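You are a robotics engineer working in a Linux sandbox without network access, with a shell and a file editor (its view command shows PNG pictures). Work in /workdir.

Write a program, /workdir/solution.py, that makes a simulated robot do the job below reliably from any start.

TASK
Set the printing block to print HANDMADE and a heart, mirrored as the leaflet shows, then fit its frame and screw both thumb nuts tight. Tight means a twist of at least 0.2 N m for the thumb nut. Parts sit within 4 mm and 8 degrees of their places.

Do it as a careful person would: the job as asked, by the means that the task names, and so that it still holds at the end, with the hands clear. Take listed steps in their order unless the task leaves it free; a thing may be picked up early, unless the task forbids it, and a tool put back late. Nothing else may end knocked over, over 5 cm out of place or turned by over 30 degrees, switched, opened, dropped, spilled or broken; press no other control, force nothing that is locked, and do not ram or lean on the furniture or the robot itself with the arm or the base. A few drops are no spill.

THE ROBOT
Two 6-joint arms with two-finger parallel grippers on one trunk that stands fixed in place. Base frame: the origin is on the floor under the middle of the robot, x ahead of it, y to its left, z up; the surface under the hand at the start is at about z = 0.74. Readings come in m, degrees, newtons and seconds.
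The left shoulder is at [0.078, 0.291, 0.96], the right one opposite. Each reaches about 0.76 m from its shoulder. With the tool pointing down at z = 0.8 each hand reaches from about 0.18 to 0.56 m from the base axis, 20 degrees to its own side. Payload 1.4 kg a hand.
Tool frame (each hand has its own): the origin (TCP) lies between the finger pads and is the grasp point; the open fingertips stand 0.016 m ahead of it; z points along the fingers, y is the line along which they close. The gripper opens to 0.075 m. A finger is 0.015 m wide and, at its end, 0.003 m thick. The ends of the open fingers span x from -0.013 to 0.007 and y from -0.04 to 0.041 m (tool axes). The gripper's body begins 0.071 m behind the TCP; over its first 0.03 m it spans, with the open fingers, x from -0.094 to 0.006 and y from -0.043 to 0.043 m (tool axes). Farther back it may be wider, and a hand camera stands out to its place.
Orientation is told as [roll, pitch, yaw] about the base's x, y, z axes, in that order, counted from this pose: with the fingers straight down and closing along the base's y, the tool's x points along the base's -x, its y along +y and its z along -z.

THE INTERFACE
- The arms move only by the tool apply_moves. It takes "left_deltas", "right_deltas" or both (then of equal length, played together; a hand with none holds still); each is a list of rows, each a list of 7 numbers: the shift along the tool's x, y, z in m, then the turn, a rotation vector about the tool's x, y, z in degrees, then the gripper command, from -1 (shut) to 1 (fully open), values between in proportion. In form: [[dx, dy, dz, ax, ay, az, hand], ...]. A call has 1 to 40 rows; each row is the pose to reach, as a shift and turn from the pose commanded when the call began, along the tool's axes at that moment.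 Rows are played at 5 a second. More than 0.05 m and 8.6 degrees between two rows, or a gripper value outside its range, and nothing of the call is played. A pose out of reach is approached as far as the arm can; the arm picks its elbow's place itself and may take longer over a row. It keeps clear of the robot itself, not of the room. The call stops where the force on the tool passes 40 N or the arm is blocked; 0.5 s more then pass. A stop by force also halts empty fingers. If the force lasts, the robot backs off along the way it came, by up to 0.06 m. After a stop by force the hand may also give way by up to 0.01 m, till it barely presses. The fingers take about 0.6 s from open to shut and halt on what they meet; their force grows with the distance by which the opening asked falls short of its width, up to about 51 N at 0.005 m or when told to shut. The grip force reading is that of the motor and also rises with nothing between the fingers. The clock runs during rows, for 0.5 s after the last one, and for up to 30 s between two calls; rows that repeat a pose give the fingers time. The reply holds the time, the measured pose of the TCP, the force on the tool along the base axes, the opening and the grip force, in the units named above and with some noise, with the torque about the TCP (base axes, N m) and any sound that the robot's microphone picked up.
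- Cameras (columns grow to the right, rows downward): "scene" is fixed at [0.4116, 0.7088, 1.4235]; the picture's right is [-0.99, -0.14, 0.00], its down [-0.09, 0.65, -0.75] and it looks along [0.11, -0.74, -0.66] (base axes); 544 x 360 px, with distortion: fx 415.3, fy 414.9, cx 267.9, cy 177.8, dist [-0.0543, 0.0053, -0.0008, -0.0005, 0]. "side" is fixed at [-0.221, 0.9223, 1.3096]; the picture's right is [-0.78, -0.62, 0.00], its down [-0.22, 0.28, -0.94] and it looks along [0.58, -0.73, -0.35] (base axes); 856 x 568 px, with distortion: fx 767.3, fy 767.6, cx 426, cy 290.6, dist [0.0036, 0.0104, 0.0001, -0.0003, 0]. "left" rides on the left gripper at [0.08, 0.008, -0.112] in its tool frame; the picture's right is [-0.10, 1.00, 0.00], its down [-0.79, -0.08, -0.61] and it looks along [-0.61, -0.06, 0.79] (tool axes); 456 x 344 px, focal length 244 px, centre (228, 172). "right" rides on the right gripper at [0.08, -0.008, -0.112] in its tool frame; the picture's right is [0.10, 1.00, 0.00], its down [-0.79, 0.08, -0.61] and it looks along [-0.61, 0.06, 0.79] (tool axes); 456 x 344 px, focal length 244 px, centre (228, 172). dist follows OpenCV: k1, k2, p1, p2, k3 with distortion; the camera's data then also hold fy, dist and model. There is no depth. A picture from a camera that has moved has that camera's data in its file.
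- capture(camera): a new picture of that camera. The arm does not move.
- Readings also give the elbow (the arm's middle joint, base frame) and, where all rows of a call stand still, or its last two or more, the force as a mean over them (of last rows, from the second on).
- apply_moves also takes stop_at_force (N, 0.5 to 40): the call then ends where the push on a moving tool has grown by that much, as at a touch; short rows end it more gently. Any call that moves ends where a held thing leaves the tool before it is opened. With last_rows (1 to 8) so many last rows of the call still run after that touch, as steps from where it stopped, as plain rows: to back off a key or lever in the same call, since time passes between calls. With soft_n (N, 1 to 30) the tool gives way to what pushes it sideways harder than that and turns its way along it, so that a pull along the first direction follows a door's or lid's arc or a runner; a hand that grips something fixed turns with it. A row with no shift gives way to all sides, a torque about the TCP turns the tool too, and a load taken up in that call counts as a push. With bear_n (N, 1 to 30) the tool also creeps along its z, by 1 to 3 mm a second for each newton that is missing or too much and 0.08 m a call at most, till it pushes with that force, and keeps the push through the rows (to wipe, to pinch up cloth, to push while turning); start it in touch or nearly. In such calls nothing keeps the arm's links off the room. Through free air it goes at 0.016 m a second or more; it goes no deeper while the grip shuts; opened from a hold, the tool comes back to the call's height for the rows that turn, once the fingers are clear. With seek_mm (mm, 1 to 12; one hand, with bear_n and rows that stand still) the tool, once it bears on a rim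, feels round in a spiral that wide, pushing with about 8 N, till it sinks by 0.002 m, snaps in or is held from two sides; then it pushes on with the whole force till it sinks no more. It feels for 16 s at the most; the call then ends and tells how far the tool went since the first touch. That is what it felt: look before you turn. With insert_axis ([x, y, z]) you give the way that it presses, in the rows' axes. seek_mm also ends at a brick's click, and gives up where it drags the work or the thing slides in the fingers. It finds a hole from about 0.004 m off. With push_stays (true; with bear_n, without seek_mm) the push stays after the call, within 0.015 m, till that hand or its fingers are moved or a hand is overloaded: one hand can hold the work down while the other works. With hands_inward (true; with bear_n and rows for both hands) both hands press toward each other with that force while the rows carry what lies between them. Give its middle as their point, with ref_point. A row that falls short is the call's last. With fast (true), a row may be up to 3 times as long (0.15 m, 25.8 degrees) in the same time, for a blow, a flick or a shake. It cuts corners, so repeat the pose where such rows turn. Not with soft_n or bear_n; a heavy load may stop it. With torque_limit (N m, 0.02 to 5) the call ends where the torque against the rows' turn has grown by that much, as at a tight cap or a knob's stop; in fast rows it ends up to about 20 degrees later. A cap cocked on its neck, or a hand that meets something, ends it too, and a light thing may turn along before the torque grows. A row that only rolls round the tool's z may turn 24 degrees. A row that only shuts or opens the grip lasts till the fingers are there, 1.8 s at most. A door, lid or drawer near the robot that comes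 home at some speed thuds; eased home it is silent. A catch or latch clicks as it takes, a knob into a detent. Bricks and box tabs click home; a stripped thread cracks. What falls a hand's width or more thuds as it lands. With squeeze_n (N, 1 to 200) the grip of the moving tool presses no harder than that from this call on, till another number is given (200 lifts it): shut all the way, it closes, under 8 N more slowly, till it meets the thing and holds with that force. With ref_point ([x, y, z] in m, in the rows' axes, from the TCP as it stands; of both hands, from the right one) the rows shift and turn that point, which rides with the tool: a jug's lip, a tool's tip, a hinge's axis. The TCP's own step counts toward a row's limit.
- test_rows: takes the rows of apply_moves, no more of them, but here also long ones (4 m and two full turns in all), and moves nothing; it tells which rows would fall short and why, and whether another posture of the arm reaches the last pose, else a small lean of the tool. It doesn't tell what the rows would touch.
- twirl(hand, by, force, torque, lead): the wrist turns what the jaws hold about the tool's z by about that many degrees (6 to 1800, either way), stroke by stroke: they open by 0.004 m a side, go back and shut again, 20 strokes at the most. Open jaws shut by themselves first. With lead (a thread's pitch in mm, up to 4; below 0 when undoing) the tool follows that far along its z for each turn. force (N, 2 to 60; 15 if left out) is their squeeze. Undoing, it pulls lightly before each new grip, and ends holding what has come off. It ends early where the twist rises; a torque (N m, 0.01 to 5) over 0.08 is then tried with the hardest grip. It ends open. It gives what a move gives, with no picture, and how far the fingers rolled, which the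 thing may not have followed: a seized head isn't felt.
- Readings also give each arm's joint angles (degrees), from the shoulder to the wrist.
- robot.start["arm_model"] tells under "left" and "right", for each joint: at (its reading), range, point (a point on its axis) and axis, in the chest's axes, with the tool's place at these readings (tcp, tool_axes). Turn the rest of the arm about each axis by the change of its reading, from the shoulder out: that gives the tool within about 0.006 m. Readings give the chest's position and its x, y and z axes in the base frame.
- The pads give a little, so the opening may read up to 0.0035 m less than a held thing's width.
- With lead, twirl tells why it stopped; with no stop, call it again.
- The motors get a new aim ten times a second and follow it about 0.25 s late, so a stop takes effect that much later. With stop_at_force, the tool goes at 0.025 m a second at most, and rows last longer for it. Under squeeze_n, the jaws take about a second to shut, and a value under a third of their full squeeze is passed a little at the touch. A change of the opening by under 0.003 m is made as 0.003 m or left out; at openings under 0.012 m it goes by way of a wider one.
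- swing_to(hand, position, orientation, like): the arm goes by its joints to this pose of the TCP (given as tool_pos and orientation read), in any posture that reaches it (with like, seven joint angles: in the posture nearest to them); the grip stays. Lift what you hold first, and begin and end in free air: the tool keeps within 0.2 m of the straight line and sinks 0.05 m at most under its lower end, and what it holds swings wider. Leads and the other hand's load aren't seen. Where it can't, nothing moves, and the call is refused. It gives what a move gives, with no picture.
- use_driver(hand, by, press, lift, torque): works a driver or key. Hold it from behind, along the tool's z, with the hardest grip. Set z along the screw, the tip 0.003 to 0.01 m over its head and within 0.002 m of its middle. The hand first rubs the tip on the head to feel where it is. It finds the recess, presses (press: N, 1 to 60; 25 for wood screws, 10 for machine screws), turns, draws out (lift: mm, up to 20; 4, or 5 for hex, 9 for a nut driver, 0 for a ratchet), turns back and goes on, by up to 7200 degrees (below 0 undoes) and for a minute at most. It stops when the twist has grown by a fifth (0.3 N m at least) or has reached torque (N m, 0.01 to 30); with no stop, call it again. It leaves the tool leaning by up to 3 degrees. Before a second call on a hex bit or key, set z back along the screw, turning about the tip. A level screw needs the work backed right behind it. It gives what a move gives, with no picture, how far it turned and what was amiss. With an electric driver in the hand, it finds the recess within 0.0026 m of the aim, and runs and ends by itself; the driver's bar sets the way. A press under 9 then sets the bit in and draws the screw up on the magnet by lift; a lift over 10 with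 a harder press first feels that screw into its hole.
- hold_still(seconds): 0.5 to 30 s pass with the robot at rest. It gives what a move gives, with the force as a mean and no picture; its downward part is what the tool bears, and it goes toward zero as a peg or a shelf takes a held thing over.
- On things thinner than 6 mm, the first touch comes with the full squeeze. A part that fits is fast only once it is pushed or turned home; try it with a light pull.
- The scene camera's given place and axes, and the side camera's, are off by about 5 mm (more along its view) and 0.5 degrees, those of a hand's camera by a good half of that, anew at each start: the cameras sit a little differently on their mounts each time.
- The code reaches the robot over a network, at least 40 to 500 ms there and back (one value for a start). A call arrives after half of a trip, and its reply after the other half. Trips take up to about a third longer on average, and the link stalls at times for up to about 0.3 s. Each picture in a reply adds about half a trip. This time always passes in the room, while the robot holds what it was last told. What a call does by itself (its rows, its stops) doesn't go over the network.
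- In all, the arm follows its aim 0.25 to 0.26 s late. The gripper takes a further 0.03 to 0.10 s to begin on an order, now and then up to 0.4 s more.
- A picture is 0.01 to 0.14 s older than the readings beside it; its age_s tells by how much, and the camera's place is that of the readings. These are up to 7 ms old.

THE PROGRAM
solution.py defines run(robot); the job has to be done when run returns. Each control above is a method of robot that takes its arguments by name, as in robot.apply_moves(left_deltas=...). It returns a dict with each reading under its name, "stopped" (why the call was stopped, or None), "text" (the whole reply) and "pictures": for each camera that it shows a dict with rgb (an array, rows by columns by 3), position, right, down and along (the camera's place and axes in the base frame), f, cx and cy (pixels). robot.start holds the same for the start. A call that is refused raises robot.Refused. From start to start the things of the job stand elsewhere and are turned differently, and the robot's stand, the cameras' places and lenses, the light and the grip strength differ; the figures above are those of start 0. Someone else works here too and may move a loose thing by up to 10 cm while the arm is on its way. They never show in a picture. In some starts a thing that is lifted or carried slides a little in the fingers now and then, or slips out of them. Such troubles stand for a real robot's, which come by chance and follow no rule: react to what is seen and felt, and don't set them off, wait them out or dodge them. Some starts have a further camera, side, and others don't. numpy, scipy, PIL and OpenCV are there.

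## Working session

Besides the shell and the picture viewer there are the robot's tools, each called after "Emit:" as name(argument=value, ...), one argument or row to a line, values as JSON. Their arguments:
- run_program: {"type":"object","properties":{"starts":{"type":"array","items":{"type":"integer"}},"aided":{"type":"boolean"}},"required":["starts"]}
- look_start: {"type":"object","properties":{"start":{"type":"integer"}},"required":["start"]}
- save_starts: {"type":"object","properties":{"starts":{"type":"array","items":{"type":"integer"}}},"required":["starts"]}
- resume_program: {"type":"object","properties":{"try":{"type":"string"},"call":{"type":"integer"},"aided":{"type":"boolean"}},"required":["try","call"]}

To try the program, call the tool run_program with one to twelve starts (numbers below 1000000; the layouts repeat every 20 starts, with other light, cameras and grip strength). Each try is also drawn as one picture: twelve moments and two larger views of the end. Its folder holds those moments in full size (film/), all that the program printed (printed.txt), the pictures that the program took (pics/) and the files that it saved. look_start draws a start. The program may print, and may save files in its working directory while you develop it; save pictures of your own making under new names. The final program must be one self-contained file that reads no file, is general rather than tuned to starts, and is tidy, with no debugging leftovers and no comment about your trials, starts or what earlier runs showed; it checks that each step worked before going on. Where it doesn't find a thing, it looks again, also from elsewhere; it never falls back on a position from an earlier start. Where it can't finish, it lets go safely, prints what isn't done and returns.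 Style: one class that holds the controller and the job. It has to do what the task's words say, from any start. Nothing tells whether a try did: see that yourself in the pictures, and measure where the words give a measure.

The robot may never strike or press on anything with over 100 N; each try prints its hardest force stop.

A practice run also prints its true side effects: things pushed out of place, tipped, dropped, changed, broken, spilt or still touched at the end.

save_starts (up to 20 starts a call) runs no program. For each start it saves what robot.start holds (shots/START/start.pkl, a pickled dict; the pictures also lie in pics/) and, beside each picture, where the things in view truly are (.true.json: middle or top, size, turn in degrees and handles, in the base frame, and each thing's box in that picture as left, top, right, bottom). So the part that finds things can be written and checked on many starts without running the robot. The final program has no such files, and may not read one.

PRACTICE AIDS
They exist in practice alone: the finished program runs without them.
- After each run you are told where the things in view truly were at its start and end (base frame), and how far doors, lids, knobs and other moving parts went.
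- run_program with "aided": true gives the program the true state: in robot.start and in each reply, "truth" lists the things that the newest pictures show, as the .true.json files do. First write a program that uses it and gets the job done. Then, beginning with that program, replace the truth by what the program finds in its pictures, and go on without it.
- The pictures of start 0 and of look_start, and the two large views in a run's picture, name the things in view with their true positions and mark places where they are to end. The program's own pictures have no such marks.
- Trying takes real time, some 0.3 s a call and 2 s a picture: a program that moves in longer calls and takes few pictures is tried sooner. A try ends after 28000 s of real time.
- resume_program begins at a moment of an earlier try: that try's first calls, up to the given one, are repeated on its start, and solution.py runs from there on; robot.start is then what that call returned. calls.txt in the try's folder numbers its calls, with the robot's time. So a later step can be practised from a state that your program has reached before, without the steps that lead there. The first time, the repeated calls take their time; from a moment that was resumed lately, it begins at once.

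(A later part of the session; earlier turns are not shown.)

```bash
cd /workdir && cat src/p6_plan.py src/p7_hand.py
```

```text
class Plan:
    # ------------------------------------------------------------------ planning

    def gaps(self, poses, points, ignored=None, floor=True):
        """How near these points come, in each of these poses, to the floor and to the things that lie about."""
        world = points @ poses[:, :3, :3].swapaxes(1, 2) + poses[:, None, :3, 3]
        gaps = (world[..., 2] - self.floor_at(world)).min(1) if floor else np.ones(len(poses))
        rows = np.nonzero(world[..., 2] < 0.09)[0]
        world = world[world[..., 2] < 0.09]
        for body in self.scene():
            if body is not ignored and body is not self.board and all(link.kind != "hand" for link in self.chain(body)):
                local = apply(inverse(self.place_of(body)), world)
                near = np.linalg.norm(local - body.shape.middle, axis=1) < body.shape.radius + 0.03
                for part in body.shape.parts if near.any() else ():
                    np.minimum.at(gaps, rows[near], (local[near] @ part.planes[:, :3].T + part.planes[:, 3]).max(1))
        return gaps

    def hand_gaps(self, poses, other):
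        """How near a hand in each of these poses comes to the other hand."""
        points = skin(hand_shape(75))[::3]
        local = np.array([apply(inverse(other.hand.pose) @ pose, points) for pose in poses])
        return np.min([(local @ part.planes[:, :3].T + part.planes[:, 3]).max(2).min(1) for part in other.hand.shape.parts[:3]], axis=0)

    def route(self, arm, goal, height):
        """Joint angles from here to there, with the shoulder holding the tool at this height or more on the way."""
        path = np.vstack([[arm.aim] * 5, np.linspace(arm.aim, goal, 30), [goal] * 5])
        first, last = self.true_pose(arm, path)[[0, -1], 2, 3]
        wanted = np.interp(np.arange(40), [0, 5, 34, 39], [first, max(first, height), max(last, height), last])
        for _ in range(3):
            tool = self.true_pose(arm, path)[:, :3, 3]
            path[:, 1] += (tool[:, 2] - wanted) / np.linalg.norm(tool[:, :2] - arm.links[0, :2], axis=1)
        return path

    def travel(self, arm, pose):
        """Goes to a pose in free air, over whatever is in the way, once the other arm is parked."""
        for other in self.arms:
            if other is not arm:
                self.park(other)
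        self.cross(arm, pose)

    def cross(self, arm, pose):
        goal = self.joints_for(arm, pose)
        if self.room(arm, goal) < DEG:
            raise Trouble("a pose is out of reach")
        points, clear = arm.hand.shape.corners, TRAVEL_HEIGHT + 15 * MM * (arm.held is self.frame)
        if arm.held:
            points = np.vstack([points, apply(arm.held.pose, arm.held.shape.corners)])
        for height in np.arange(80, 200, 8) * MM:
            path = self.route(arm, goal, height)
            poses = self.true_pose(arm, path)
            if (points @ poses[5:35, 2, :3].T + poses[5:35, 2, 3]).min() > clear:
                break
        steps = np.array([step_to(*pair) for pair in zip(poses, poses[1:])])
        lengths = np.max([np.linalg.norm(steps[:, :3], axis=1) / (28 * MM), np.linalg.norm(steps[:, 3:], axis=1) / (6 * DEG),
                          np.abs(np.diff(path[:, :5], axis=0)).max(1) / (5 * DEG)], axis=0)
        rows = np.r_[0, np.cumsum(lengths + 1e-6)]
        times = eased(int(1.5 * rows[-1]) + 1) * rows[-1]
        arm.parked = False
        self.play(arm, np.column_stack([np.interp(times, rows, angles) for angles in path.T]))

    def park(self, arm):
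        if not arm.parked:
            self.cross(arm, arm.park)
            arm.parked = True

    def strain(self, arm, poses, lift=0.04):
        """What it costs this arm to work at these tool poses and above them; infinite out of reach."""
        room = np.minimum(*(self.room(arm, self.joints_for(arm, raised(poses, height))) for height in (0, lift)))
        return np.where(room > 4 * DEG, 1.5 * np.exp(-room / (8 * DEG)), np.inf)

    def spots(self, body):
        """Free places on the board where a part can be set down and gripped anew."""
        places = [self.board.pose @ shift(x * MM, y * MM) for x, y in product((-128, -100, 21), range(-160, 161, 20))]
        yaws = (0, 180) if body.kind == "frame" else (0, 90, 180, 270)
        poses = np.array([place @ turn(0, 0, yaw * DEG) for place in places for yaw in yaws])
        if body.kind == "frame":
            poses = np.vstack([poses, [raised(cradle.pose, CRADLE_TOP) for cradle in self.of_kind("cradle")]])
        return list(poses[self.gaps(poses, skin(body.shape), body, False) > np.where(poses[:, 2, 3] > 0, -MM, 12 * MM)])

    def nearest_spot(self, arm):
        """The free place at which this arm can most easily set down what it holds."""
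        spots = np.array(self.spots(arm.held))
        tools = spots @ inverse(arm.held.pose)
        costs = self.strain(arm, tools) + [np.linalg.norm(step_to(arm.hand.pose, tool) * [3, 3, 3, 1, 1, 1]) for tool in tools]
        costs += 3 * (self.gaps(tools, skin(hand_shape(round(arm.opening / MM) + 14)), arm.held) < 0) + 2 * (spots[:, 2, 3] < MM)
        return spots[np.argmin(costs)]

    def plan(self, body, goals, headroom, last_arm, direct):
        """The first move of the cheapest way to bring a part to one of these poses:
        the arm, the grip, and the spot at which to set it down, or None if that move ends at the goal."""
        grips = GRIPS[body.kind]
        holds = np.array([grip.pose for grip in grips])
        for spots in ([], self.spots(body)):
            states = np.array([self.place_of(body)] + spots + [raised(goal, headroom) for goal in goals])
            final = np.arange(len(states)) > len(spots)
            tools = states[:, None] @ holds
            approaches = states[final, None] @ APPROACHES.get(body.kind, np.eye(4)) @ holds
            slant = np.arccos(np.clip(-tools[..., 2, :3] @ WEDGE, -1, 1))
            costs = np.where(slant < 70 * DEG, 0.5 * slant ** 2 + [grip.cost / 2 for grip in grips], np.inf)[:, None]
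            costs = costs + np.where(final[:, None, None], np.array([grip.fitting for grip in grips]).T, 0)
            for number, arm in enumerate(self.arms):
                costs[final, number] += self.strain(arm, approaches, 0.028) / 2 if last_arm in (arm, None) else np.inf
                usable = np.isfinite(costs[:, number])
                costs[:, number][usable] += self.strain(arm, tools[usable])
            costs += np.linalg.norm(states[:, :3, 3] - states[0, :3, 3], axis=1)[:, None, None] * ~final[:, None, None]
            costs[0] += [0.2 * body.tried.count(grip) + (0 if direct or np.isinf(grip.fitting).all() else np.inf) for grip in grips]
            costs, checked = costs.reshape(len(states), -1), set()
            while moves := self.cheapest_moves(costs, final, 3 if spots else 1):
                fresh = {(state, action) for start, action, end in moves for state in (start, end)} - checked
                if not fresh:
                    _, action, end = moves[0]
                    return self.arms[action // len(grips)], grips[action % len(grips)], None if final[end] else states[end]
                for state, action in fresh:
                    grip = grips[action % len(grips)]
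                    points = np.vstack([skin(hand_shape(round((grip.width + 2 * room) / MM))) for room in (0, FINGER_ROOM)])
                    gap = self.gaps(tools[state, action % len(grips)][None], points, body)[0]
                    costs[state, action] += np.inf if gap < 0.3 * MM else 0.4 * np.exp(-gap / (2 * MM))
                checked |= fresh
        self.lose(body)
        raise Trouble(f"the {body.kind} can't be gripped where it seems to lie")

    @staticmethod
    def cheapest_moves(costs, final, most):
        """The cheapest chain of moves from state 0 to a final one, given what each action costs in each state."""
        values = [np.where(final, 0.0, np.inf)]
        for _ in range(most):
            values.append(np.where(final, 0.0, (1.5 + costs + (costs + values[-1][:, None]).min(0)).min(1)))
        moves, state = [], 0
        while np.isfinite(values.pop()[state]) and not final[state]:
            onward = costs + values[-1][:, None]
            action = np.argmin(costs[state] + onward.min(0))
            moves.append((state, action, np.argmin(onward[:, action])))
            state = moves[-1][2]
        return moves

class Handling:
    # ------------------------------------------------------------------ taking and setting down

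    def reparent(self, body, parent, covariance):
        body.pose, body.parent, body.covariance = inverse(self.place_of(parent)) @ self.place_of(body), parent, covariance

    def detach(self, arm):
        body, arm.held = arm.held, None
        self.reparent(body, None, spread(2, 2, 2, 3, 3, 3))
        return body

    def release(self, arm, rest, parent=None):
        """Opens the fingers round a part that then lies in this pose on its parent, and draws the hand up."""
        body = self.detach(arm)
        body.pose, body.parent = rest, parent
        body.covariance = 50 * self.unrest(body)
        self.set_opening(arm, body.width + 2 * FINGER_ROOM)
        self.rise(arm, HOVER)

    def sight(self, arm, *bodies, search=False):
        """Looks, and makes sure that the picture shows these things where the map has them; if not, they count as lost."""
        for _ in range(2):
            view = self.look(arm, search)
            missing = [body for body in bodies if not view.fitted or body.lost or body.shown < 4
                       or body.agreement < (0.3 if body is arm.held else 0.4)]
            if not missing:
                return
        for body in missing:
            if not any(body is other.held for other in self.arms):
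                self.lose(body)
        raise Trouble(f"the {missing[0].kind} is not seen where it should be")

    def close_on(self, arm, name, width, squeeze):
        self.set_opening(arm, 0, squeeze)
        if not -4.5 * MM < arm.opening - width < 2 * MM:
            raise Trouble(f"the fingers did not close on the {name}")

    def pick(self, arm, body, grip):
        arm.grip, planned = min(grip.width + 2 * FINGER_ROOM, FULL_OPENING), self.place_of(body)
        body.tried.append(grip)
        self.travel(arm, raised(planned @ grip.pose, HOVER))
        self.sight(arm, body, search=True)
        change = step_to(planned, self.place_of(body))
        if np.linalg.norm(change[:3]) > 10 * MM or np.linalg.norm(change[3:]) > 15 * DEG:
            raise Trouble(f"the {body.kind} lies otherwise than planned")
        goal = self.place_of(body) @ grip.pose
        self.settle(arm, goal, 2.5 * MM if body.kind == "frame" else 1.3 * MM)
        if body.kind == "frame":
            self.glide(arm, raised(goal, -3 * MM), free=False)
        before = arm.hand.pose
        self.close_on(arm, body.kind, grip.width, SQUEEZE[body.kind])
        arm.held, body.width = body, arm.opening
        held = inverse(moved(before, 0.7 * step_to(before, arm.hand.pose))) @ self.place_of(body)
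        body.pose, body.parent = shift(0, -apply(held, body.shape.middle)[1]) @ held, arm.hand
        body.shape, body.covariance = SHAPES[body.kind], spread(1, 0.7, 1, 1, 1.5, 1)
        self.rise(arm, HOVER)
        if body.kind == "frame":
            self.look(arm)

    def put_down(self, arm, spot):
        body = arm.held
        self.travel(arm, raised(spot, HOVER) @ inverse(body.pose))
        self.look(arm, search=True)
        if spot[2, 3] < MM and self.gaps(spot[None], skin(body.shape), body, False)[0] < 3 * MM:
            raise Trouble("something is in the way")
        tool = spot @ inverse(body.pose)
        self.glide(arm, raised(tool, max(0, -apply(tool, arm.hand.shape.corners)[:, 2].min()) - 0.7 * MM), pace=8 * MM, free=False)
        self.release(arm, spot)
        self.look(arm)

    def fetch(self, body, goals, headroom=0.0, last_arm=None, direct=True):
        """Takes up a part. Returns the arm if it can carry it to a goal; else sets it down for a better grip."""
        arm, grip, spot = self.plan(body, goals, headroom, last_arm, direct)
        self.pick(arm, body, grip)
        if spot is None:
            return arm
        return self.put_down(arm, spot)
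```

```bash
cd /workdir && cat src/p8_job.py
```

```text
class Job:
    # ------------------------------------------------------------------ searching

    def survey(self):
        """Looks over the whole board, each half with the hand on that side."""
        for arm in self.arms:
            for x, y, distance in (-80, 120, 0.13), (-30, 215, 0.11), (45, 215, 0.09):
                self.inspect(apply(self.board.pose, (x * MM, y * MM * arm.side, 0)), distance, (0,), [arm])

    def viewpoint(self, arm, points, distance, headings, busy=None):
        """The cost and the pose of this arm's best view of one of these points from this far, clear of a busy hand."""
        poses = np.array([shift(*point) @ hand_pose((0, 0, 0), heading, lean, 0, (10, 0, distance / MM))
                          for point, heading, lean in product(points, headings, (20, 10, 0, -10, -20, -35))])
        costs = self.strain(arm, poses, 0.01) + 2 * poses[:, 2, :3] @ (-0.33, 0, 0.94) + 0.1 * poses[:, 0, 0] + 0.3 * arm.parked
        if busy:
            gaps = self.hand_gaps(poses, busy)
            costs += np.where(gaps > 25 * MM, np.exp(-gaps / (30 * MM)), np.inf)
        return costs.min(), poses[np.argmin(costs)]

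    def inspect(self, point, distance, headings=range(-90, 91, 30), arms=None):
        """Looks at a point from about this far above it, with the empty hand and posture that suit best. Returns the view, if any."""
        views = [(*self.viewpoint(arm, [point], distance, headings), arm) for arm in arms or self.arms if not arm.held]
        cost, pose, arm = min(views, key=lambda entry: entry[0], default=(np.inf, None, None))
        if np.isinf(cost):
            return None
        arm.grip = FULL_OPENING
        self.travel(arm, pose)
        return self.look(arm, search=True)

    def search_nearby(self):
        """Looks where the lost things were last, and closely at the blocks whose letters are unread."""
        for body in list(self.bodies):
            if body.lost or body.kind == "block" and not body.sureness:
                self.inspect(self.place_of(body)[:3, 3] * [1, 1, 0] + [0, 0, 30 * MM], 0.11 if body.lost else 0.06)

    def search_from_afar(self):
        """Checks the map with the fixed camera while both arms are parked, and looks closely at what it lacks."""
        for arm in self.arms:
            self.park(arm)
        view = self.make_view(self.capture("scene"), self.scene_camera, np.eye(4))
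        self.register_anew(view)
        for kind in ("holder", "frame"):
            self.add_strays(view, kind)
        for pixel in [pixel for kind in ("block", "nut") for pixel in self.stray_blobs(view, self.scene(), kind)[:3]]:
            self.inspect(self.ground_point(view, pixel, 20 * MM), 0.11)

    def seek(self, find, name):
        """Searches in one way after another until find() gives something."""
        for search in self.search_nearby, self.search_from_afar, self.survey, self.search_nearby:
            if not find():
                search()
        if not find():
            raise Trouble(f"the {name} is not found")
        return find()

    def approach(self, arm, goal, body):
        """Travels to the pose goal() near the holder and looks at this thing there; again if the goal has moved meanwhile."""
        for _ in range(3):
            aimed = goal()
            self.travel(arm, aimed)
            self.sight(arm, body, self.holder)
            if np.linalg.norm(step_to(aimed, goal())[:3]) < 8 * MM:
                return
        raise Trouble("the holder does not stay in its place")

    def other(self, arm):
        return self.arms[arm is self.arms[0]]

    # ------------------------------------------------------------------ the type

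    def block_in(self, number):
        """The right block, if it stands in the slot at about this place."""
        return next((block for block in self.of_kind("block") if block.parent is self.holder and block.letter == TYPE[number]
                     and abs(block.pose[1, 3] - PLACES[number][1, 3]) < 8 * MM), None)

    def block_in_way(self, number):
        """The last of the blocks that are in or over the slot from this place on."""
        places = {block: apply(inverse(self.holder.pose) @ self.place_of(block), block.shape.middle) / MM for block in self.of_kind("block")}
        set_before = [self.block_in(before) for before in range(number)]
        return max((block for block, (x, y, _) in places.items() if abs(x) < 32 and PLACES[number][1, 3] / MM - 8 < y < 128
                    and block not in set_before), key=lambda block: places[block][1], default=None)

    def loose_block(self, letter):
        """A block with this letter, or else one that has fallen over, so that its letter can't be read."""
        blocks = [block for block in self.of_kind("block") if block.parent is None
                  and (block.letter == letter if block.sureness else tilt_of(block.pose) > 25 * DEG)]
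        return max(blocks, key=lambda block: (block.sureness > 0, block.pose[1, 3]), default=None)

    def set_block(self, number):
        """Brings the next block to its place; one that is in the way or has fallen over is first stood on the board."""
        in_way = self.block_in_way(number)
        block = in_way or self.seek(lambda: self.loose_block(TYPE[number]), f"{TYPE[number]} block")
        self.row_checked = False
        arm = self.fetch(block, [self.holder.pose @ PLACES[number]], direct=block.sureness > 0 and not in_way)
        if arm:
            self.insert(arm, number)

    def insert(self, arm, number):
        """Pushes the row up from its open end, dips one edge of the foot into the slot,
        slides it to the wall, and lowers the block along that wall."""
        block, along = arm.held, {0: 1.5, len(TYPE) - 1: -1.6}.get(number, -0.4)
        before = self.block_in(number - 1) if number else None
        beside = 9 + max(0.0, (before.pose - PLACES[number - 1])[1, 3] / MM) if before else 0.0

        def tool(x, y, z, pitch=0.0):
            """The tool's pose with the block this far from the slot's mouth (mm), its near edge dipped by pitch (degrees)."""
            mouth = raised(PLACES[number], HOLDER_TOP - SLOT_FLOOR)
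            return self.holder.pose @ mouth @ shift(x * MM, (y + along) * MM, z * MM) @ turn(0, -pitch * DEG, 0) @ inverse(block.pose)

        self.approach(arm, lambda: tool(2, beside, 38, 10), block)
        for _ in range(4):
            if number and finger_margin(inverse(block.pose)) < 0.7 * MM:
                raise Trouble("the fingers would catch the next block")
            self.settle(arm, tool(2.5, beside, 10, 15), 2.5 * MM)
            self.sight(arm, block, self.holder)
            self.glide(arm, tool(3, 0, 6, 15), tool(3, 0, -0.3, 15), tool(-4, 0, -1.2, 15), tool(-4, 0, -3.2, 9), tool(-3, 0, -8, 4),
                       pace=4 * MM, free=False)
            if step_to(tool(0, 0, -8, 4), arm.hand.pose)[2] < 3.5 * MM:
                break
            self.glide(arm, tool(0, 1, 10, 4), pace=6 * MM, free=False)
            self.sight(arm, block, self.holder)
        else:
            raise Trouble("the block did not enter the slot")
        self.glide(arm, tool(0, 0, -12.7), pace=4 * MM, free=False)
        self.release(arm, shift(0, (inverse(self.holder.pose) @ self.place_of(block))[1, 3], SLOT_FLOOR), self.holder)
        block.shape, block.covariance = SHAPES["type"], None
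        self.close_up_row(block)
        view = self.look(arm)
        if any(other.shown and not other.agreement for other in self.of_kind("block") if other.parent is self.holder):
            self.check_row()
        elif view.fitted:
            self.close_up_row(block)

    def close_up_row(self, pusher):
        """Moves the blocks of the map's row as far as this one must have pushed them."""
        row = sorted((block for block in self.of_kind("block") if block.parent is self.holder), key=lambda block: block.pose[1, 3])
        middle = row.index(pusher)
        for side, blocks in (-1, row[middle::-1]), (1, row[middle:]):
            for inner, outer in zip(blocks, blocks[1:]):
                outer.pose = shift(0, side * max(side * outer.pose[1, 3], side * inner.pose[1, 3] + BLOCK_WIDTH), SLOT_FLOOR)

    def read_row(self):
        """Reads the row from the robot's side, where a block's height and its place along the slot show apart.
        Returns the last view and the blocks that none of the views showed at their places."""
        view, doubtful = None, {block: number for number in range(len(TYPE)) if (block := self.block_in(number))}
        for distance, heading in (0.07, 0), (0.05, 20), (0.09, -20):
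            seen = self.inspect(apply(self.holder.pose, (0, 0, PAD_TOP)), distance, (heading,))
            if seen and seen.fitted:
                view = seen
                doubtful = {block: number for block, number in doubtful.items()
                            if not block.agreement or abs(block.pose[1, 3] - PLACES[number][1, 3]) > 3.6 * MM}
                if not doubtful:
                    break
        if not view:
            raise Trouble("there is no view of the row")
        return view, list(doubtful)

    def check_row(self):
        """Blocks that don't stand right count as loose again, and so will be set anew."""
        view, wrong = self.read_row()
        for block in wrong:
            self.reparent(block, None, None)
            block.shape, block.sureness = SHAPES["block"], 0.0
            self.refit(view, block, spread(2, 3, 5, 4, 4, 2))
            if self.coverage(view, self.scene(), block)[0] < 0:
                self.lose(block)
        if wrong:
            raise Trouble("a block does not stand right")
        self.row_checked = True

    # ------------------------------------------------------------------ the frame

    def fit_frame(self):
        frame = self.seek(lambda: None if self.frame.lost else self.frame, "frame")
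        frame.pose = frame.pose @ turn(0, 0, np.pi * (frame.pose[0, 0] < 0))
        arm = self.fetch(frame, [raised(self.holder.pose, HOLDER_TOP)], 14 * MM)
        if arm:
            helper = self.lower_frame(arm)
            self.release(arm, shift(0, 0, HOLDER_TOP), self.holder)
            self.refit(self.look(helper), frame, spread(0.5, 0.5, 6, 2, 1, 0.3))
            if frame.agreement < 0.5 or apply(frame.pose, STUDS)[:, 2].max() > HOLDER_TOP + 3.5 * MM:
                self.reparent(frame, None, spread(2, 2, 2, 1, 1, 1))
                raise Trouble("the frame does not lie flat on the holder")
            frame.pose, frame.covariance = shift(0, 0, HOLDER_TOP), spread(0.4, 0.4, 0, 0, 0, 0.2)

    def lower_frame(self, arm):
        """Lets the frame down over the type and then onto the studs, with the other hand's camera watching.
        Where it is caught, it is lifted a little and aimed anew. Returns the watching arm."""
        frame, level = self.frame, PAD_TOP
        row = shift(-0.3 * MM, np.mean([block.pose[1, 3] for block in self.of_kind("block") if block.parent is self.holder]))

        def seat(height):
            return raised(self.holder.pose @ row if level == PAD_TOP else self.holder.pose, height)

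        def holes():
            """How far the frame's two holes are from their seats."""
            return apply(inverse(seat(0)) @ self.place_of(frame), STUDS) - STUDS

        self.travel(arm, seat(level + 18 * MM) @ inverse(frame.pose))
        helper = self.watch_end(arm)
        self.watch(helper, arm)
        for attempt in range(30):
            self.settle(arm, seat(level + 2.5 * MM) @ inverse(frame.pose))
            self.watch(helper, arm)
            if np.linalg.norm(holes()[:, :2], axis=1).max() > (1.3 + 0.5 * (attempt % 3)) * MM:
                continue
            self.glide(arm, seat(level - 7 * MM) @ inverse(frame.pose), pace=3 * MM, free=False)
            self.watch(helper, arm)
            if holes()[:, 2].max() < STUD_TOP - 1.8 * MM:
                return helper
            level = STUD_TOP if holes()[:, 2].max() < STUD_TOP + 2.5 * MM else PAD_TOP
        self.glide(arm, seat(level) @ inverse(frame.pose), pace=3 * MM, free=False)
        return helper

    def watch_end(self, arm):
        """Brings the other hand's camera to its end of the holder, and returns that arm."""
        helper = self.other(arm)
        points = apply(self.holder.pose, [(0, helper.side * y * MM, 40 * MM) for y in (115, 135, 155)])
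        cost, pose = self.viewpoint(helper, points, 0.06, (-15, 0, 15), busy=arm)
        if np.isinf(cost):
            raise Trouble("the other hand has no view of the holder")
        helper.grip = FULL_OPENING
        self.cross(helper, pose)
        return helper

    def watch(self, helper, arm):
        """Measures how the frame lies in the hand, and with the other hand's camera where it is over the holder."""
        self.frame.covariance = spread(1.5, 1.5, 1, 1, 1, 0.4)
        self.look(arm)
        self.frame.covariance = spread(1.5, 1.5, 0.7, 0.3, 0.3, 0.3)
        self.sight(helper, self.frame, self.holder)

    # ------------------------------------------------------------------ the thumb nuts

    def stud(self, arm, height=0.0):
        """The place at this height on the stud at this arm's end of the holder."""
        return self.holder.pose @ shift(0, arm.side * STUDS[0, 1], height)

    def nut_on(self, arm):
        return next((nut for nut in self.of_kind("nut") if nut.parent is self.holder and nut.pose[1, 3] * arm.side > 0), None)

    def loose_nut(self, arm):
        return max((nut for nut in self.of_kind("nut") if nut.parent is None), key=lambda nut: nut.pose[1, 3] * arm.side, default=None)

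    def start_nut(self, arm):
        """Sets a nut on this arm's stud, aiming anew until the stud's tip has entered it."""
        nut = self.seek(lambda: self.nut_on(arm) or self.loose_nut(arm), "thumb nut")
        turns = np.array([turn(0, 0, yaw * DEG) for yaw in range(0, 360, 30)])
        if nut.parent or not self.fetch(nut, list(self.stud(arm, STUD_TOP) @ turns), 10 * MM, arm):
            return
        heading = turns[np.argmin(self.strain(arm, self.stud(arm, STUD_TOP) @ turns @ inverse(nut.pose)))]

        def tool(height):
            return self.stud(arm, STUD_TOP + height * MM) @ heading @ inverse(nut.pose)

        self.approach(arm, lambda: tool(14), nut)
        for aside in [np.zeros(3)] * 4 + list(ring(0, 0, 2 * MM, 0, 6)):
            self.settle(arm, shift(*aside) @ tool(3))
            self.glide(arm, shift(*aside) @ tool(-5), pace=3 * MM, free=False)
            self.sight(arm, nut, self.holder)
            offset = step_to(self.stud(arm, STUD_TOP), self.place_of(nut))
            if offset[2] + 0.5 * np.linalg.norm(offset[:2]) < -1.1 * MM:
                self.release(arm, shift(0, arm.side * STUDS[0, 1], STUD_TOP - 3 * MM), self.holder)
                self.sight(arm, nut)
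                return
        raise Trouble("the nut did not go onto its stud")

    def widest_stroke(self, arm):
        """The tool's first and last pose, seen from the stud, in the longest clockwise stroke that the arm has room for."""
        poses = np.array([[hand_pose((0, 0, 48), heading, lean) for heading in range(180, -180, -10)] for lean in (0, -10, -20)])
        strains = self.strain(arm, self.stud(arm) @ poses, 20 * MM)
        for count in range(18, 5, -1):
            costs = np.array([np.convolve(row, np.ones(count), "valid") for row in strains])
            if np.isfinite(costs.min()):
                lean, first = np.unravel_index(np.argmin(costs), costs.shape)
                return poses[lean, first], poses[lean, first + count - 1]
        raise Trouble("the arm has no room to turn the nut")

    def hold_holder(self, arm):
        """Grips the holder at this arm's end and presses it down, so that it can't turn."""
        pose = hand_pose((0, 95 * arm.side, 9), -90 * arm.side, -25, 0, FINGERTIP)
        arm.grip = FULL_OPENING
        self.cross(arm, self.holder.pose @ raised(pose, HOVER))
        self.sight(arm, self.holder)
        self.settle(arm, self.holder.pose @ pose)
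        self.close_on(arm, "holder", 60 * MM, 45)
        self.glide(arm, self.holder.pose @ raised(pose, -6 * MM), free=False)

    def tighten(self, arm):
        """Turns the nut down stroke by stroke with a light grip, and at its seat twists it with the hardest one."""
        nut, (first, last), snug = self.nut_on(arm), self.widest_stroke(arm), False
        arm.grip = NUT_WIDTH + 2 * FINGER_ROOM
        self.approach(arm, lambda: self.stud(arm, 20 * MM) @ first, nut)
        self.hold_holder(self.other(arm))
        self.glide(arm, self.stud(arm) @ first)
        for _ in range(60):
            self.sight(arm, nut, self.holder)
            if np.linalg.norm(step_to(arm.hand.pose, self.stud(arm) @ first)[:3]) > 2.5 * MM:
                self.settle(arm, self.stud(arm) @ first, 2 * MM)
            low = nut.pose[2, 3] < FRAME_TOP + 2 * MM
            if snug and low:
                self.twists[arm.name] = self.twist(arm, first)
            else:
                self.close_on(arm, "nut", NUT_WIDTH, 22)
                self.glide(arm, self.stud(arm) @ last, pace=65 * MM, free=False, fast=True, torque_limit=0.15)
            snug = bool(self.reply["stopped"]) or self.twists[arm.name] > 0.12
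            self.set_opening(arm, NUT_WIDTH + 2 * FINGER_ROOM)
            if self.twists[arm.name] > SURELY_TIGHT:
                return
            self.glide(arm, self.stud(arm) @ first, pace=80 * MM, fast=True)
        raise Trouble("the nut does not get tight")

    def twist(self, arm, start):
        """Turns the nut on in small steps until it is well tight. Returns the largest twist beyond the wrist's own friction."""
        def torque_at(angle):
            self.glide(arm, self.stud(arm) @ turn(0, 0, -angle * DEG) @ start, pace=12 * MM, free=False)
            return self.reply[arm.name + "_ft_torque"][2]

        friction, largest = np.mean([torque_at(3), torque_at(6)]), 0.0
        self.close_on(arm, "nut", NUT_WIDTH, 200)
        for angle in range(10, 47, 4):
            largest = max(largest, torque_at(angle) - friction)
            if largest > WELL_TIGHT:
                break
        return largest

    # ------------------------------------------------------------------ the whole job

    def check_result(self):
        if self.read_row()[1]:
            raise Trouble("the type does not read right")
        self.result_checked = True

    def open_steps(self):
        """The steps that remain, in their order: what each is called, and what does it."""
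        framed = self.frame.parent is self.holder
        steps = [("find the holder", not self.holder.lost, partial(self.seek, lambda: not self.holder.lost, "holder"))]
        steps += [(f"set the {letter} in place {number + 1}", framed or self.block_in(number), partial(self.set_block, number))
                  for number, letter in enumerate(TYPE)]
        steps += [("check the row", self.row_checked, self.check_row), ("fit the frame", framed, self.fit_frame)]
        steps += [(f"set the {arm.name} nut on its stud", self.nut_on(arm) or self.twists[arm.name] > SURELY_TIGHT, partial(self.start_nut, arm))
                  for arm in self.arms]
        steps += [(f"screw the {arm.name} nut tight", self.twists[arm.name] > SURELY_TIGHT, partial(self.tighten, arm)) for arm in self.arms]
        steps += [("check the finished block", self.result_checked, self.check_result)]
        return [(name, action) for name, done, action in steps if not done]

    def free_hands(self):
        """Gets each hand empty and up, wherever the last step has left it."""
        for arm in self.arms:
            if arm.held:
                self.rise(arm, HOVER)
            elif arm.hand.pose[2, 3] < 55 * MM:
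                if arm.grip < arm.opening - 3 * MM or arm.opening < 15 * MM:
                    self.set_opening(arm, max(arm.opening + 2 * FINGER_ROOM, 30 * MM))
                self.rise(arm, HOVER)
        for arm in self.arms:
            if arm.held:
                self.seek(lambda: not self.holder.lost, "holder")
                self.put_down(arm, self.nearest_spot(arm))

    def attempt(self, name, *actions):
        """Does these actions in turn. Returns whether all went well."""
        try:
            for action in actions:
                action()
        except (Trouble, self.robot.Refused, ValueError, IndexError, cv2.error) as trouble:
            self.report(name, trouble)
            return False
        return True

    def report(self, name, trouble):
        print(f"An attempt to {name} failed: {trouble}.")

    def work(self):
        """Does step after step. Where one keeps failing, the map is checked; in the end it is given up."""
        attempts = Counter()
        while (steps := self.open_steps()) and attempts[steps[0][0]] < 14:
            name, action = steps[0]
            attempts[name] += 1
            checks = (self.search_from_afar, self.survey) if attempts[name] in (6, 10) else (action,)
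            self.attempt(name, self.free_hands, *checks)

    def run(self):
        if self.attempt("find the kit", self.find_kit):
            self.attempt("look over the board", self.survey)
            self.work()
            self.attempt("clear the hands", self.free_hands)
            for arm in self.arms:
                self.attempt("park an arm", partial(self.park, arm))
            undone = [name for name, _ in self.open_steps()]
        else:
            undone = ["the whole job"]
        print(f"Not done: {'; '.join(undone)}." if undone else
              "The printing block is set. Twist on the nuts: {left:.2f} and {right:.2f} N m.".format(**self.twists))

    def __init__(self, robot):
        self.robot, self.bodies = robot, []
        self.row_checked = self.result_checked = False
        self.twists = {"left": 0.0, "right": 0.0}
        self.arms = [self.make_arm(name) for name in ("left", "right")]


def run(robot):
    PrintingBlockSetter(robot).run()
```

```bash
cd /workdir && cat src/p2_vision.py src/p3_search.py
```

```text
class Vision:
    # ------------------------------------------------------------------ fitting the model to a picture

    @staticmethod
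    def make_body(kind, pose, covariance=None, parent=None, shape=None):
        return Record(kind=kind, shape=shape or SHAPES.get(kind), pose=pose, covariance=covariance, parent=parent,
                      letter=None, sureness=0.0, lost=False, agreement=0.0, shown=0, tried=[])

    @staticmethod
    def chain(body):
        """A body and all that it rides on."""
        while body is not None:
            yield body
            body = body.parent

    def place_of(self, body):
        """A body's pose in the world."""
        pose = np.eye(4)
        for link in self.chain(body):
            pose = link.pose @ pose
        return pose

    def rides_on(self, body, other):
        return other in self.chain(body)

    @staticmethod
    def make_view(picture, carrier, mount):
        """A picture without lens distortion, from a camera that sits on this carrier."""
        rgb, f = np.asarray(picture["rgb"], np.float32), picture["f"]
        middle = np.array([picture["cx"], picture["cy"]]) - 0.5
        if picture.get("dist") is not None:
            lens, plain = (np.array([[f, 0, middle[0]], [0, fy, middle[1]], [0, 0, 1]]) for fy in (picture["fy"], f))
            rgb = cv2.undistort(rgb, lens, np.asarray(picture["dist"], float), None, plain)
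        return Record(rgb=rgb, f=f, middle=middle, carrier=carrier, mount=mount, size=np.array(rgb.shape[1::-1]), scores=None, fitted=False)

    @staticmethod
    def features(rgb):
        logs = np.log(np.maximum(rgb, 0) + 8)
        return np.stack([logs.mean(-1), logs[..., 0] - logs[..., 1], logs[..., 1] - logs[..., 2]], -1)

    @staticmethod
    def project(view, local):
        """Pixels of points that are given in the camera's frame."""
        return view.f * local[..., :2] / np.maximum(local[..., 2:], 1e-4) + view.middle

    @staticmethod
    def rays(view, pixels):
        return np.concatenate([(pixels - view.middle) / view.f, np.ones_like(pixels[..., :1])], -1)

    def in_camera(self, view, body=None):
        return inverse(view.carrier.pose @ view.mount) @ self.place_of(body)

    def cast(self, view, bodies, pixels):
        """What the model shows at these pixels: body index (-1: none), face, material and depth."""
        rays = self.rays(view, pixels.reshape(-1, 2))
        index, face = np.full(len(rays), -1), np.zeros(len(rays), int)
        material, depth = np.full(len(rays), TABLE), np.full(len(rays), np.inf)
        for number, body in enumerate(bodies):
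            pose = self.in_camera(view, body)
            origin = inverse(pose)[:3, 3]
            for part in body.shape.parts:
                cone = apply(pose, part.corners)
                near = np.arange(len(rays))
                if cone[:, 2].min() > 0.005:
                    flat = cone[:, :2] / cone[:, 2:]
                    low, high = flat.min(0), flat.max(0)
                    near = np.flatnonzero((rays[:, 0] >= low[0]) & (rays[:, 0] <= high[0]) & (rays[:, 1] >= low[1]) & (rays[:, 1] <= high[1]))
                if not len(near):
                    continue
                slope = rays[near] @ (pose[:3, :3] @ part.planes[:, :3].T)
                slope[np.abs(slope) < 1e-12] = 1e-12
                reach = -(part.planes[:, :3] @ origin + part.planes[:, 3]) / slope
                entries = np.where(slope < 0, reach, -np.inf)
                entry, which = entries.max(1), entries.argmax(1)
                hit = (entry <= np.where(slope > 0, reach, np.inf).min(1)) & (entry > 0) & (entry < depth[near])
                rows = near[hit]
                index[rows], face[rows], material[rows], depth[rows] = number, part.faces[which[hit]], part.material, entry[hit]
        return [a.reshape(pixels.shape[:-1]) for a in (index, face, material, depth)]

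    def visible_edges(self, view, bodies, count=None, clear=2.2):
        """The edge pieces of the first so many bodies that the model shows with plain faces on both sides."""
        owner = np.concatenate([np.full(len(b.shape.pieces), n) for n, b in enumerate(bodies[:count])])
        own = np.concatenate([b.shape.pieces for b in bodies[:count]])
        local = np.concatenate([apply(self.in_camera(view, b), b.shape.pieces) for b in bodies[:count]])
        ends = self.project(view, local)
        length = np.linalg.norm(ends[:, 1] - ends[:, 0], axis=1)
        keep = (local[..., 2].min(1) > 0.02) & (length > 1.5) & np.all((ends > 4) & (ends < view.size - 5), axis=(1, 2))
        owner, own, local, ends, length = (a[keep] for a in (owner, own, local, ends, length))
        middle, along = self.project(view, local.mean(1)), ends[:, 1] - ends[:, 0]
        normal = np.c_[-along[:, 1], along[:, 0]] / length[:, None]
        probes = (middle[:, None, None] + np.array([-0.3, 0.3])[:, None, None] * along[:, None, None]
                  + np.array([-clear, -0.7, 0.7, clear])[:, None] * normal[:, None, None])
        index, face, material, depth = self.cast(view, bodies, probes)
        name = index * 100 + face
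        keep = np.all(name[..., :2] == name[:, :1, :1], axis=(1, 2)) & np.all(name[..., 2:] == name[:, :1, 2:3], axis=(1, 2))
        keep &= name[:, 0, 1] != name[:, 0, 2]
        gap = depth[:, :, 1:3].mean(1) - local[..., 2].mean(1)[:, None]
        keep &= np.any((index[:, 0, 1:3] == owner[:, None]) & (np.abs(gap) < 0.006), axis=1) & (gap.min(1) > -0.006)
        wide = middle[:, None] + 4 * np.array([[1, 0], [-1, 0], [0, 1], [0, -1]])
        by_finger = np.any(self.cast(view, [b for b in bodies if b.kind == "hand"], wide)[0] >= 0, axis=1)
        in_hand = np.array([self.rides_on(b, view.carrier) for b in bodies])[owner]
        keep &= ~by_finger | in_hand & np.all(material[:, 0] != FINGER, axis=1)
        return Record(owner=owner[keep], axis=np.abs(own[:, 1] - own[:, 0]).argmax(1)[keep], point=own.mean(1)[keep], middle=middle[keep],
                      along=along[keep], normal=normal[keep], length=length[keep], sides=material[keep, 0, 1:3])

    def find_edges(self, view, edges, radius):
        """Searches across each piece for its step in colour; adds the offset found and its spread."""
        across = np.arange(-radius - 3, radius + 3.01, 0.5)
        spots = (edges.middle[:, None, None] + across[:, None, None] * edges.normal[:, None, None]
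                 + np.linspace(-0.4, 0.4, 5)[:, None] * edges.along[:, None, None]).astype(np.float32)
        flat = spots.reshape(len(spots), -1, 2)
        profile = cv2.remap(view.rgb, flat[..., 0], flat[..., 1], cv2.INTER_CUBIC, borderMode=cv2.BORDER_REPLICATE)
        profile = profile.reshape(*spots.shape[:3], 3).mean(2)
        slope = gaussian_filter1d(self.features(profile), 1.5, axis=1, order=1) * 2
        weights = np.array([0.35, 1.0, 0.8])
        wanted = (LOOKS[edges.sides[:, 1]] - LOOKS[edges.sides[:, 0]]) * weights
        contrast = np.linalg.norm(wanted, axis=1)
        score = np.einsum("nmc,nc->nm", slope * weights, wanted) / np.maximum(contrast, 1e-6)[:, None]
        plain = contrast < 1e-6
        score[plain] = 0.35 * np.abs(slope[plain, :, 0])
        peak = (score >= np.roll(score, 1, 1)) & (score > np.roll(score, -1, 1)) & (np.abs(across) <= radius)
        best = np.argmax(np.where(peak, score * np.exp(-0.7 * (across / radius) ** 2), -1), axis=1).clip(6, len(across) - 7)
        rows = np.arange(len(best))
        strength = np.where(peak[rows, best], score[rows, best], 0)
        light = np.maximum(profile, 0) ** GAMMA
        step = light[rows, best + 4] - light[rows, best - 4]
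        rise = np.einsum("nmc,nc->nm", gaussian_filter1d(light, 1.2, axis=1, order=1), step / (np.linalg.norm(step, axis=1, keepdims=True) + 1e-6))
        near = best[:, None] + np.arange(-3, 4)
        top = near[rows, np.argmax(rise[rows[:, None], near], axis=1)]
        before, at, after = (rise[rows, top + k] for k in (-1, 0, 1))
        height = np.linalg.norm(profile[rows, best + 4] - profile[rows, best - 4], axis=1) + 1e-6
        edges.offset = across[top] + 0.25 * np.clip((before - after) / np.minimum(before - 2 * at + after, -1e-6), -1, 1)
        edges.found = (strength > np.where(plain, 0.02, 0.12 * contrast)) & (at >= np.maximum(before, after)) & (height > 8)
        edges.spread = np.sqrt((0.2 ** 2 + (8 / height) ** 2) * np.maximum(1, 8 / edges.length))

    def edge_slopes(self, view, bodies, edges, free):
        """Where the edges lie in the picture, and how they shift with the six numbers of each free body."""
        slots = {id(body): slice(6 * k, 6 * k + 6) for k, body in enumerate(free)}
        rows, pixels = np.zeros((len(edges.owner), 6 * len(free))), np.zeros((len(edges.owner), 2))
        camera = view.carrier.pose @ view.mount
        for number in np.unique(edges.owner):
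            mine, body = edges.owner == number, bodies[number]
            point = apply(self.place_of(body), edges.point[mine])
            local, way = apply(inverse(camera), point), edges.normal[mine]
            pixels[mine] = self.project(view, local)
            pull = (np.c_[way, -np.sum(way * local[:, :2], 1) / local[:, 2]] * view.f / local[:, 2:]) @ camera[:3, :3].T
            for link, sign in [(link, 1) for link in self.chain(body)] + [(view.carrier, -1)]:
                if id(link) in slots:
                    axes, lever = self.place_of(link.parent)[:3, :3], point - self.place_of(link)[:3, 3]
                    rows[mine, slots[id(link)]] += sign * np.c_[pull @ axes, np.cross(lever, pull) @ axes]
        return pixels, rows

    def fit(self, view, bodies, free, radii, count=None):
        """Fits the free bodies to the picture's edges. Returns the edges and the new covariance of each free body."""
        prior = block_diag(*[np.linalg.inv(body.covariance) for body in free])
        starts, state, normal = [body.pose for body in free], np.zeros(len(prior)), prior
        for radius in radii:
            edges = self.visible_edges(view, bodies, count)
            edges.good = np.zeros(len(edges.owner), bool)
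            if not len(edges.owner):
                break
            self.find_edges(view, edges, radius)
            seen = edges.middle + edges.offset[:, None] * edges.normal
            pixels, rows = self.edge_slopes(view, bodies, edges, free)
            offsets, before = np.sum((seen - pixels) * edges.normal, 1), state
            for tolerance in (radius / 2, radius / 3, radius / 5, radius / 8):
                misfit = offsets - rows @ (state - before)
                scale = np.hypot(tolerance, 1.5 * edges.spread)
                weight = edges.found / (edges.spread ** 2 + (tolerance / 2) ** 2) / (1 + (misfit / scale) ** 2) ** 2 / 3
                normal = rows.T @ (rows * weight[:, None]) + prior
                state = state + np.linalg.solve(normal, rows.T @ (weight * misfit) - prior @ state)
            edges.misfit, edges.weight, edges.rows = offsets - rows @ (state - before), weight, rows
            edges.good = edges.found & (np.abs(edges.misfit) < 0.8)
            for body, start, step in zip(free, starts, state.reshape(-1, 6)):
                body.pose = moved(start, step)
        covariance = np.linalg.inv(normal)
        return edges, [covariance[k:k + 6, k:k + 6] for k in range(0, len(prior), 6)]

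class Search:
    # ------------------------------------------------------------------ finding things by their colours

    def colour_scores(self, view, bodies):
        """For each pixel and material, how well they agree (-1 to 1); 0 where a hand is in the way."""
        if view.scores is None:
            looks = self.features(cv2.GaussianBlur(view.rgb, (0, 0), 0.7))
            material = self.render(view, [b for b in bodies if b.kind in ("board", "hand")], 4)[2]
            sample = looks[2::4, 2::4][material == BOARD]
            if len(sample) > 200:
                view.carrier.green = np.median(sample[sample[:, 1] <= np.median(sample[:, 1])], axis=0)
            looks -= view.carrier.green
            distance = np.stack([np.sum(np.square((looks - look) / LOOK_WIDTHS), -1) for look in LOOKS.astype(np.float32)], -1)
            scores = np.exp(-0.25 * (distance - distance.min(-1, keepdims=True)))
            view.scores = np.stack([scores[..., [k] + ALSO_SHOWS.get(k, [])].max(-1) for k in range(len(LOOKS))], -1) * 2 - 1
            view.free = cv2.resize((material != FINGER).astype(np.uint8), tuple(view.size), interpolation=cv2.INTER_NEAREST)
            view.scores *= view.free[..., None]
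        return view.scores

    def render(self, view, bodies, step):
        """The model's picture at every so many pixels."""
        columns, rows = (np.arange(step // 2, size, step, dtype=float) for size in view.size)
        return self.cast(view, bodies, grid(columns, rows).reshape(len(rows), len(columns), 2))

    def align_roughly(self, view, bodies, span):
        """Turns the camera by up to this angle so that the model's colours cover the picture's."""
        width, height = view.size
        pixels = grid(np.arange(-40.0, width + 40, 5), np.arange(-40.0, height, 5))
        material = self.cast(view, [b for b in bodies if b.kind != "hand" and not self.rides_on(b, view.carrier)], pixels)[2]
        scores = self.colour_scores(view, bodies)
        scores = ((scores - scores[view.free > 0].mean(0)) * view.free[..., None]).astype(np.float32)
        rays, best, step = self.rays(view, pixels), np.zeros(3), span / 3
        steps = grid(*[np.arange(-3, 4)] * 3)
        for blur in (4, 2, 1):
            soft = np.pad(cv2.GaussianBlur(scores, (0, 0), blur), ((1, 1), (1, 1), (0, 0)))
            tries = best + steps * step
            spots = self.project(view, rays @ Rotation.from_rotvec(tries).as_matrix()).round().astype(int) + 1
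            total = soft[spots[..., 1].clip(0, height + 1), spots[..., 0].clip(0, width + 1), material].sum(1)
            best, step = tries[np.argmax(total)], step / 3
        view.carrier.pose = view.carrier.pose @ view.mount @ turn(*best) @ inverse(view.mount)

    def ground_point(self, view, pixel, height):
        """Where the ray through this pixel meets the level plane at this height."""
        camera = view.carrier.pose @ view.mount
        ray = self.rays(view, np.asarray(pixel, float)) @ camera[:3, :3].T
        return camera[:3, 3] + ray * ((height - camera[2, 3]) / np.minimum(ray[..., 2:], -1e-3))

    def coverage(self, view, bodies, body):
        """How well the colours agree where the model shows this body (-1 to 1), and what share of it shows."""
        outline = self.project(view, apply(self.in_camera(view, body), body.shape.corners))
        low, high = outline.min(0), outline.max(0)
        pixels = grid(*np.linspace(low, high, 30).T)
        pixels = pixels[self.cast(view, [body], pixels)[0] == 0]
        inside = pixels[np.all((pixels >= 0) & (pixels <= view.size - 1), axis=1)]
        index, _, material, _ = self.cast(view, [body] + [b for b in bodies if b is not body], inside)
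        columns, rows = inside[index == 0].round().astype(int).T
        if not len(rows):
            return 0.0, 0.0
        return self.colour_scores(view, bodies)[rows, columns, material[index == 0]].mean(), len(rows) / len(pixels)

    def stray_blobs(self, view, bodies, kind):
        """Pixel middles of the patches in this kind's colour that no known body accounts for, largest first."""
        material, shape = MAIN_MATERIAL[kind], SHAPES[kind]
        mask = self.colour_scores(view, bodies)[..., material] > 0.8
        shown = self.render(view, bodies, 2)[2]
        known = np.isin(shown, (BOARD, CRADLE, TABLE) if kind != "frame" else (BOARD, CRADLE), invert=True)
        mask &= cv2.resize(cv2.dilate(known.astype(np.uint8), np.ones((3, 3))), tuple(view.size), interpolation=cv2.INTER_NEAREST) == 0
        count, _, stats, middles = cv2.connectedComponentsWithStats(cv2.morphologyEx(mask.astype(np.uint8), cv2.MORPH_CLOSE, np.ones((3, 3))))
        points = self.ground_point(view, middles, shape.middle[2])
        area = stats[:, 4] * (apply(inverse(view.carrier.pose @ view.mount), points)[:, 2] / view.f / shape.radius) ** 2
        on_board = apply(inverse(self.board.pose), points)
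        keep = (np.abs(on_board[:, 1]) < 0.45) & (on_board[:, 0] > -0.28) & (on_board[:, 0] < 0.16) & (area > 0.08) & (stats[:, 4] > 8)
        return [middles[k] for k in np.argsort(-area) if k and keep[k]]

    def match(self, view, bodies, kind, poses, reach):
        """Slides each pose over the picture by up to reach pixels. Returns the best pose and its merit (up to 1)."""
        trial = self.make_body(kind, poses[0])
        middle = apply(self.in_camera(view, trial), trial.shape.middle)
        radius = view.f * trial.shape.radius * np.linalg.norm(middle) / middle[2] ** 2
        step = max(1.0, radius / 40)
        half, slide = int(radius / step) + 4, int(np.ceil(reach / step))
        centre, line = self.project(view, middle), np.arange(-half - slide, half + slide + 1) * step
        window = (centre + grid(line, line).reshape(len(line), len(line), 2)).astype(np.float32)
        scores = self.colour_scores(view, bodies)
        materials = {part.material for part in trial.shape.parts}
        patches = {k: cv2.remap(np.ascontiguousarray(scores[..., k], np.float32), window, None, cv2.INTER_LINEAR) for k in materials}
        index, _, material, depth = self.cast(view, [b for b in bodies if b.kind not in ("board", "cradle")], window)
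        rim = np.where(index < 0, -np.maximum(patches[MAIN_MATERIAL[kind]], 0), 0).astype(np.float32)
        for patch in patches.values():
            patch[index >= 0] = np.where(depth < middle[2], 0, -0.3)[index >= 0]
        best = (-np.inf, poses[0], None, 1)
        for trial.pose in poses:
            index, _, material, _ = self.cast(view, [trial], window[slide:-slide, slide:-slide])
            inside = (index == 0).astype(np.float32)
            total = cv2.matchTemplate(rim, cv2.dilate(inside, np.ones((7, 7))) - inside, cv2.TM_CCORR)
            for k in materials:
                total += cv2.matchTemplate(patches[k], (material == k).astype(np.float32), cv2.TM_CCORR)
            _, peak, _, spot = cv2.minMaxLoc(total)
            if peak > best[0]:
                best = (peak, trial.pose, (np.array(spot) - slide) * step, inside.sum())
        peak, pose, slid, area = best
        height = apply(pose, trial.shape.middle)[2]
        return shift(*(self.ground_point(view, centre + slid, height) - self.ground_point(view, centre, height))) @ pose, peak / max(area, 1)

    @staticmethod
    def resting_pose(kind, rest, yaw, point, height):
        """The pose of a thing that lies that way up, with its middle over this point."""
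        shape, pose = SHAPES[kind], turn(0, 0, yaw) @ rest
        pose[:2, 3] = point[:2] - apply(pose, shape.middle)[:2]
        pose[2, 3] = height - apply(pose, shape.corners)[:, 2].min()
        return pose

    def locate(self, view, bodies, kind, pixel, rests, heights):
        """The pose in which a thing of this kind best explains the patch at this pixel, and its merit."""
        shape, found = SHAPES[kind], []
        for rest, height in product(rests, heights):
            lift = apply(self.resting_pose(kind, rest, 0, np.zeros(2), height), shape.middle)[2]
            point = self.ground_point(view, pixel, lift)
            reach = 0.6 * shape.radius * view.f / np.linalg.norm(point - (view.carrier.pose @ view.mount)[:3, 3])
            step = 20 * DEG if shape.radius < 0.05 else 6 * DEG
            circle_of_turns = np.pi if abs(rest[2, 2]) > 0.9 else 2 * np.pi
            yaws = np.arange(0, circle_of_turns, step) - np.pi / 2 if kind != "nut" or abs(rest[2, 2]) < 0.9 else [0.0]
            for _ in range(2):
                pose, merit = self.match(view, bodies, kind, [self.resting_pose(kind, rest, yaw, point, height) for yaw in yaws], reach)
                point, reach, step = apply(pose, shape.middle), reach / 3, step / 4
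                yaws = yaw_of(pose @ inverse(rest)) + step * np.arange(-2, 3)
            found.append((merit - 0.1 * (rest[2, 2] < 0.9), pose))
        merit, pose = max(found, key=lambda pair: pair[0])
        return pose, merit

    def match_letters(self, view, block, letters, reach):
        """How well each letter matches a block's top within reach mm, best first:
        the merit, the letter, whether it is upside down, and its offset in the block's x and y."""
        pose = self.in_camera(view, block)
        eye = inverse(pose)[:3, 3] - [0, 0, 35 * MM]
        margin = round(2 * reach)
        right, up = grid((np.arange(-margin, 28 + margin) - 13.5) / 2, (15.5 - np.arange(-margin, 32 + margin)) / 2).T
        points = apply(pose, np.c_[up, -right, np.full(len(up), 35.0)] * MM).reshape(32 + 2 * margin, -1, 3)
        pixels, probes = self.project(view, points), points[margin + 1:-margin:7, margin + 1:-margin:6]
        if (eye[2] < 0.45 * np.linalg.norm(eye) or view.f * eye[2] / (eye @ eye) < 0.55 / MM or pixels.min() < 0 or np.any(pixels > view.size - 1)
                or np.any(self.cast(view, self.scene(), self.project(view, probes))[3] < probes[..., 2] - 4 * MM)):
            return []
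        ink, merits = -cv2.remap(view.rgb[..., 1].copy(), pixels.astype(np.float32), None, cv2.INTER_CUBIC), []
        for letter in letters:
            for way in (1,) if letter in SAME_UPSIDE_DOWN else (1, -1):
                _, merit, _, spot = cv2.minMaxLoc(cv2.matchTemplate(ink, glyph_image(letter)[::way, ::way].copy(), cv2.TM_CCOEFF_NORMED))
                merits.append((merit, letter, way < 0, (margin - np.array(spot[::-1])) / 2 * MM))
        return sorted(merits, key=lambda entry: -entry[0])
```

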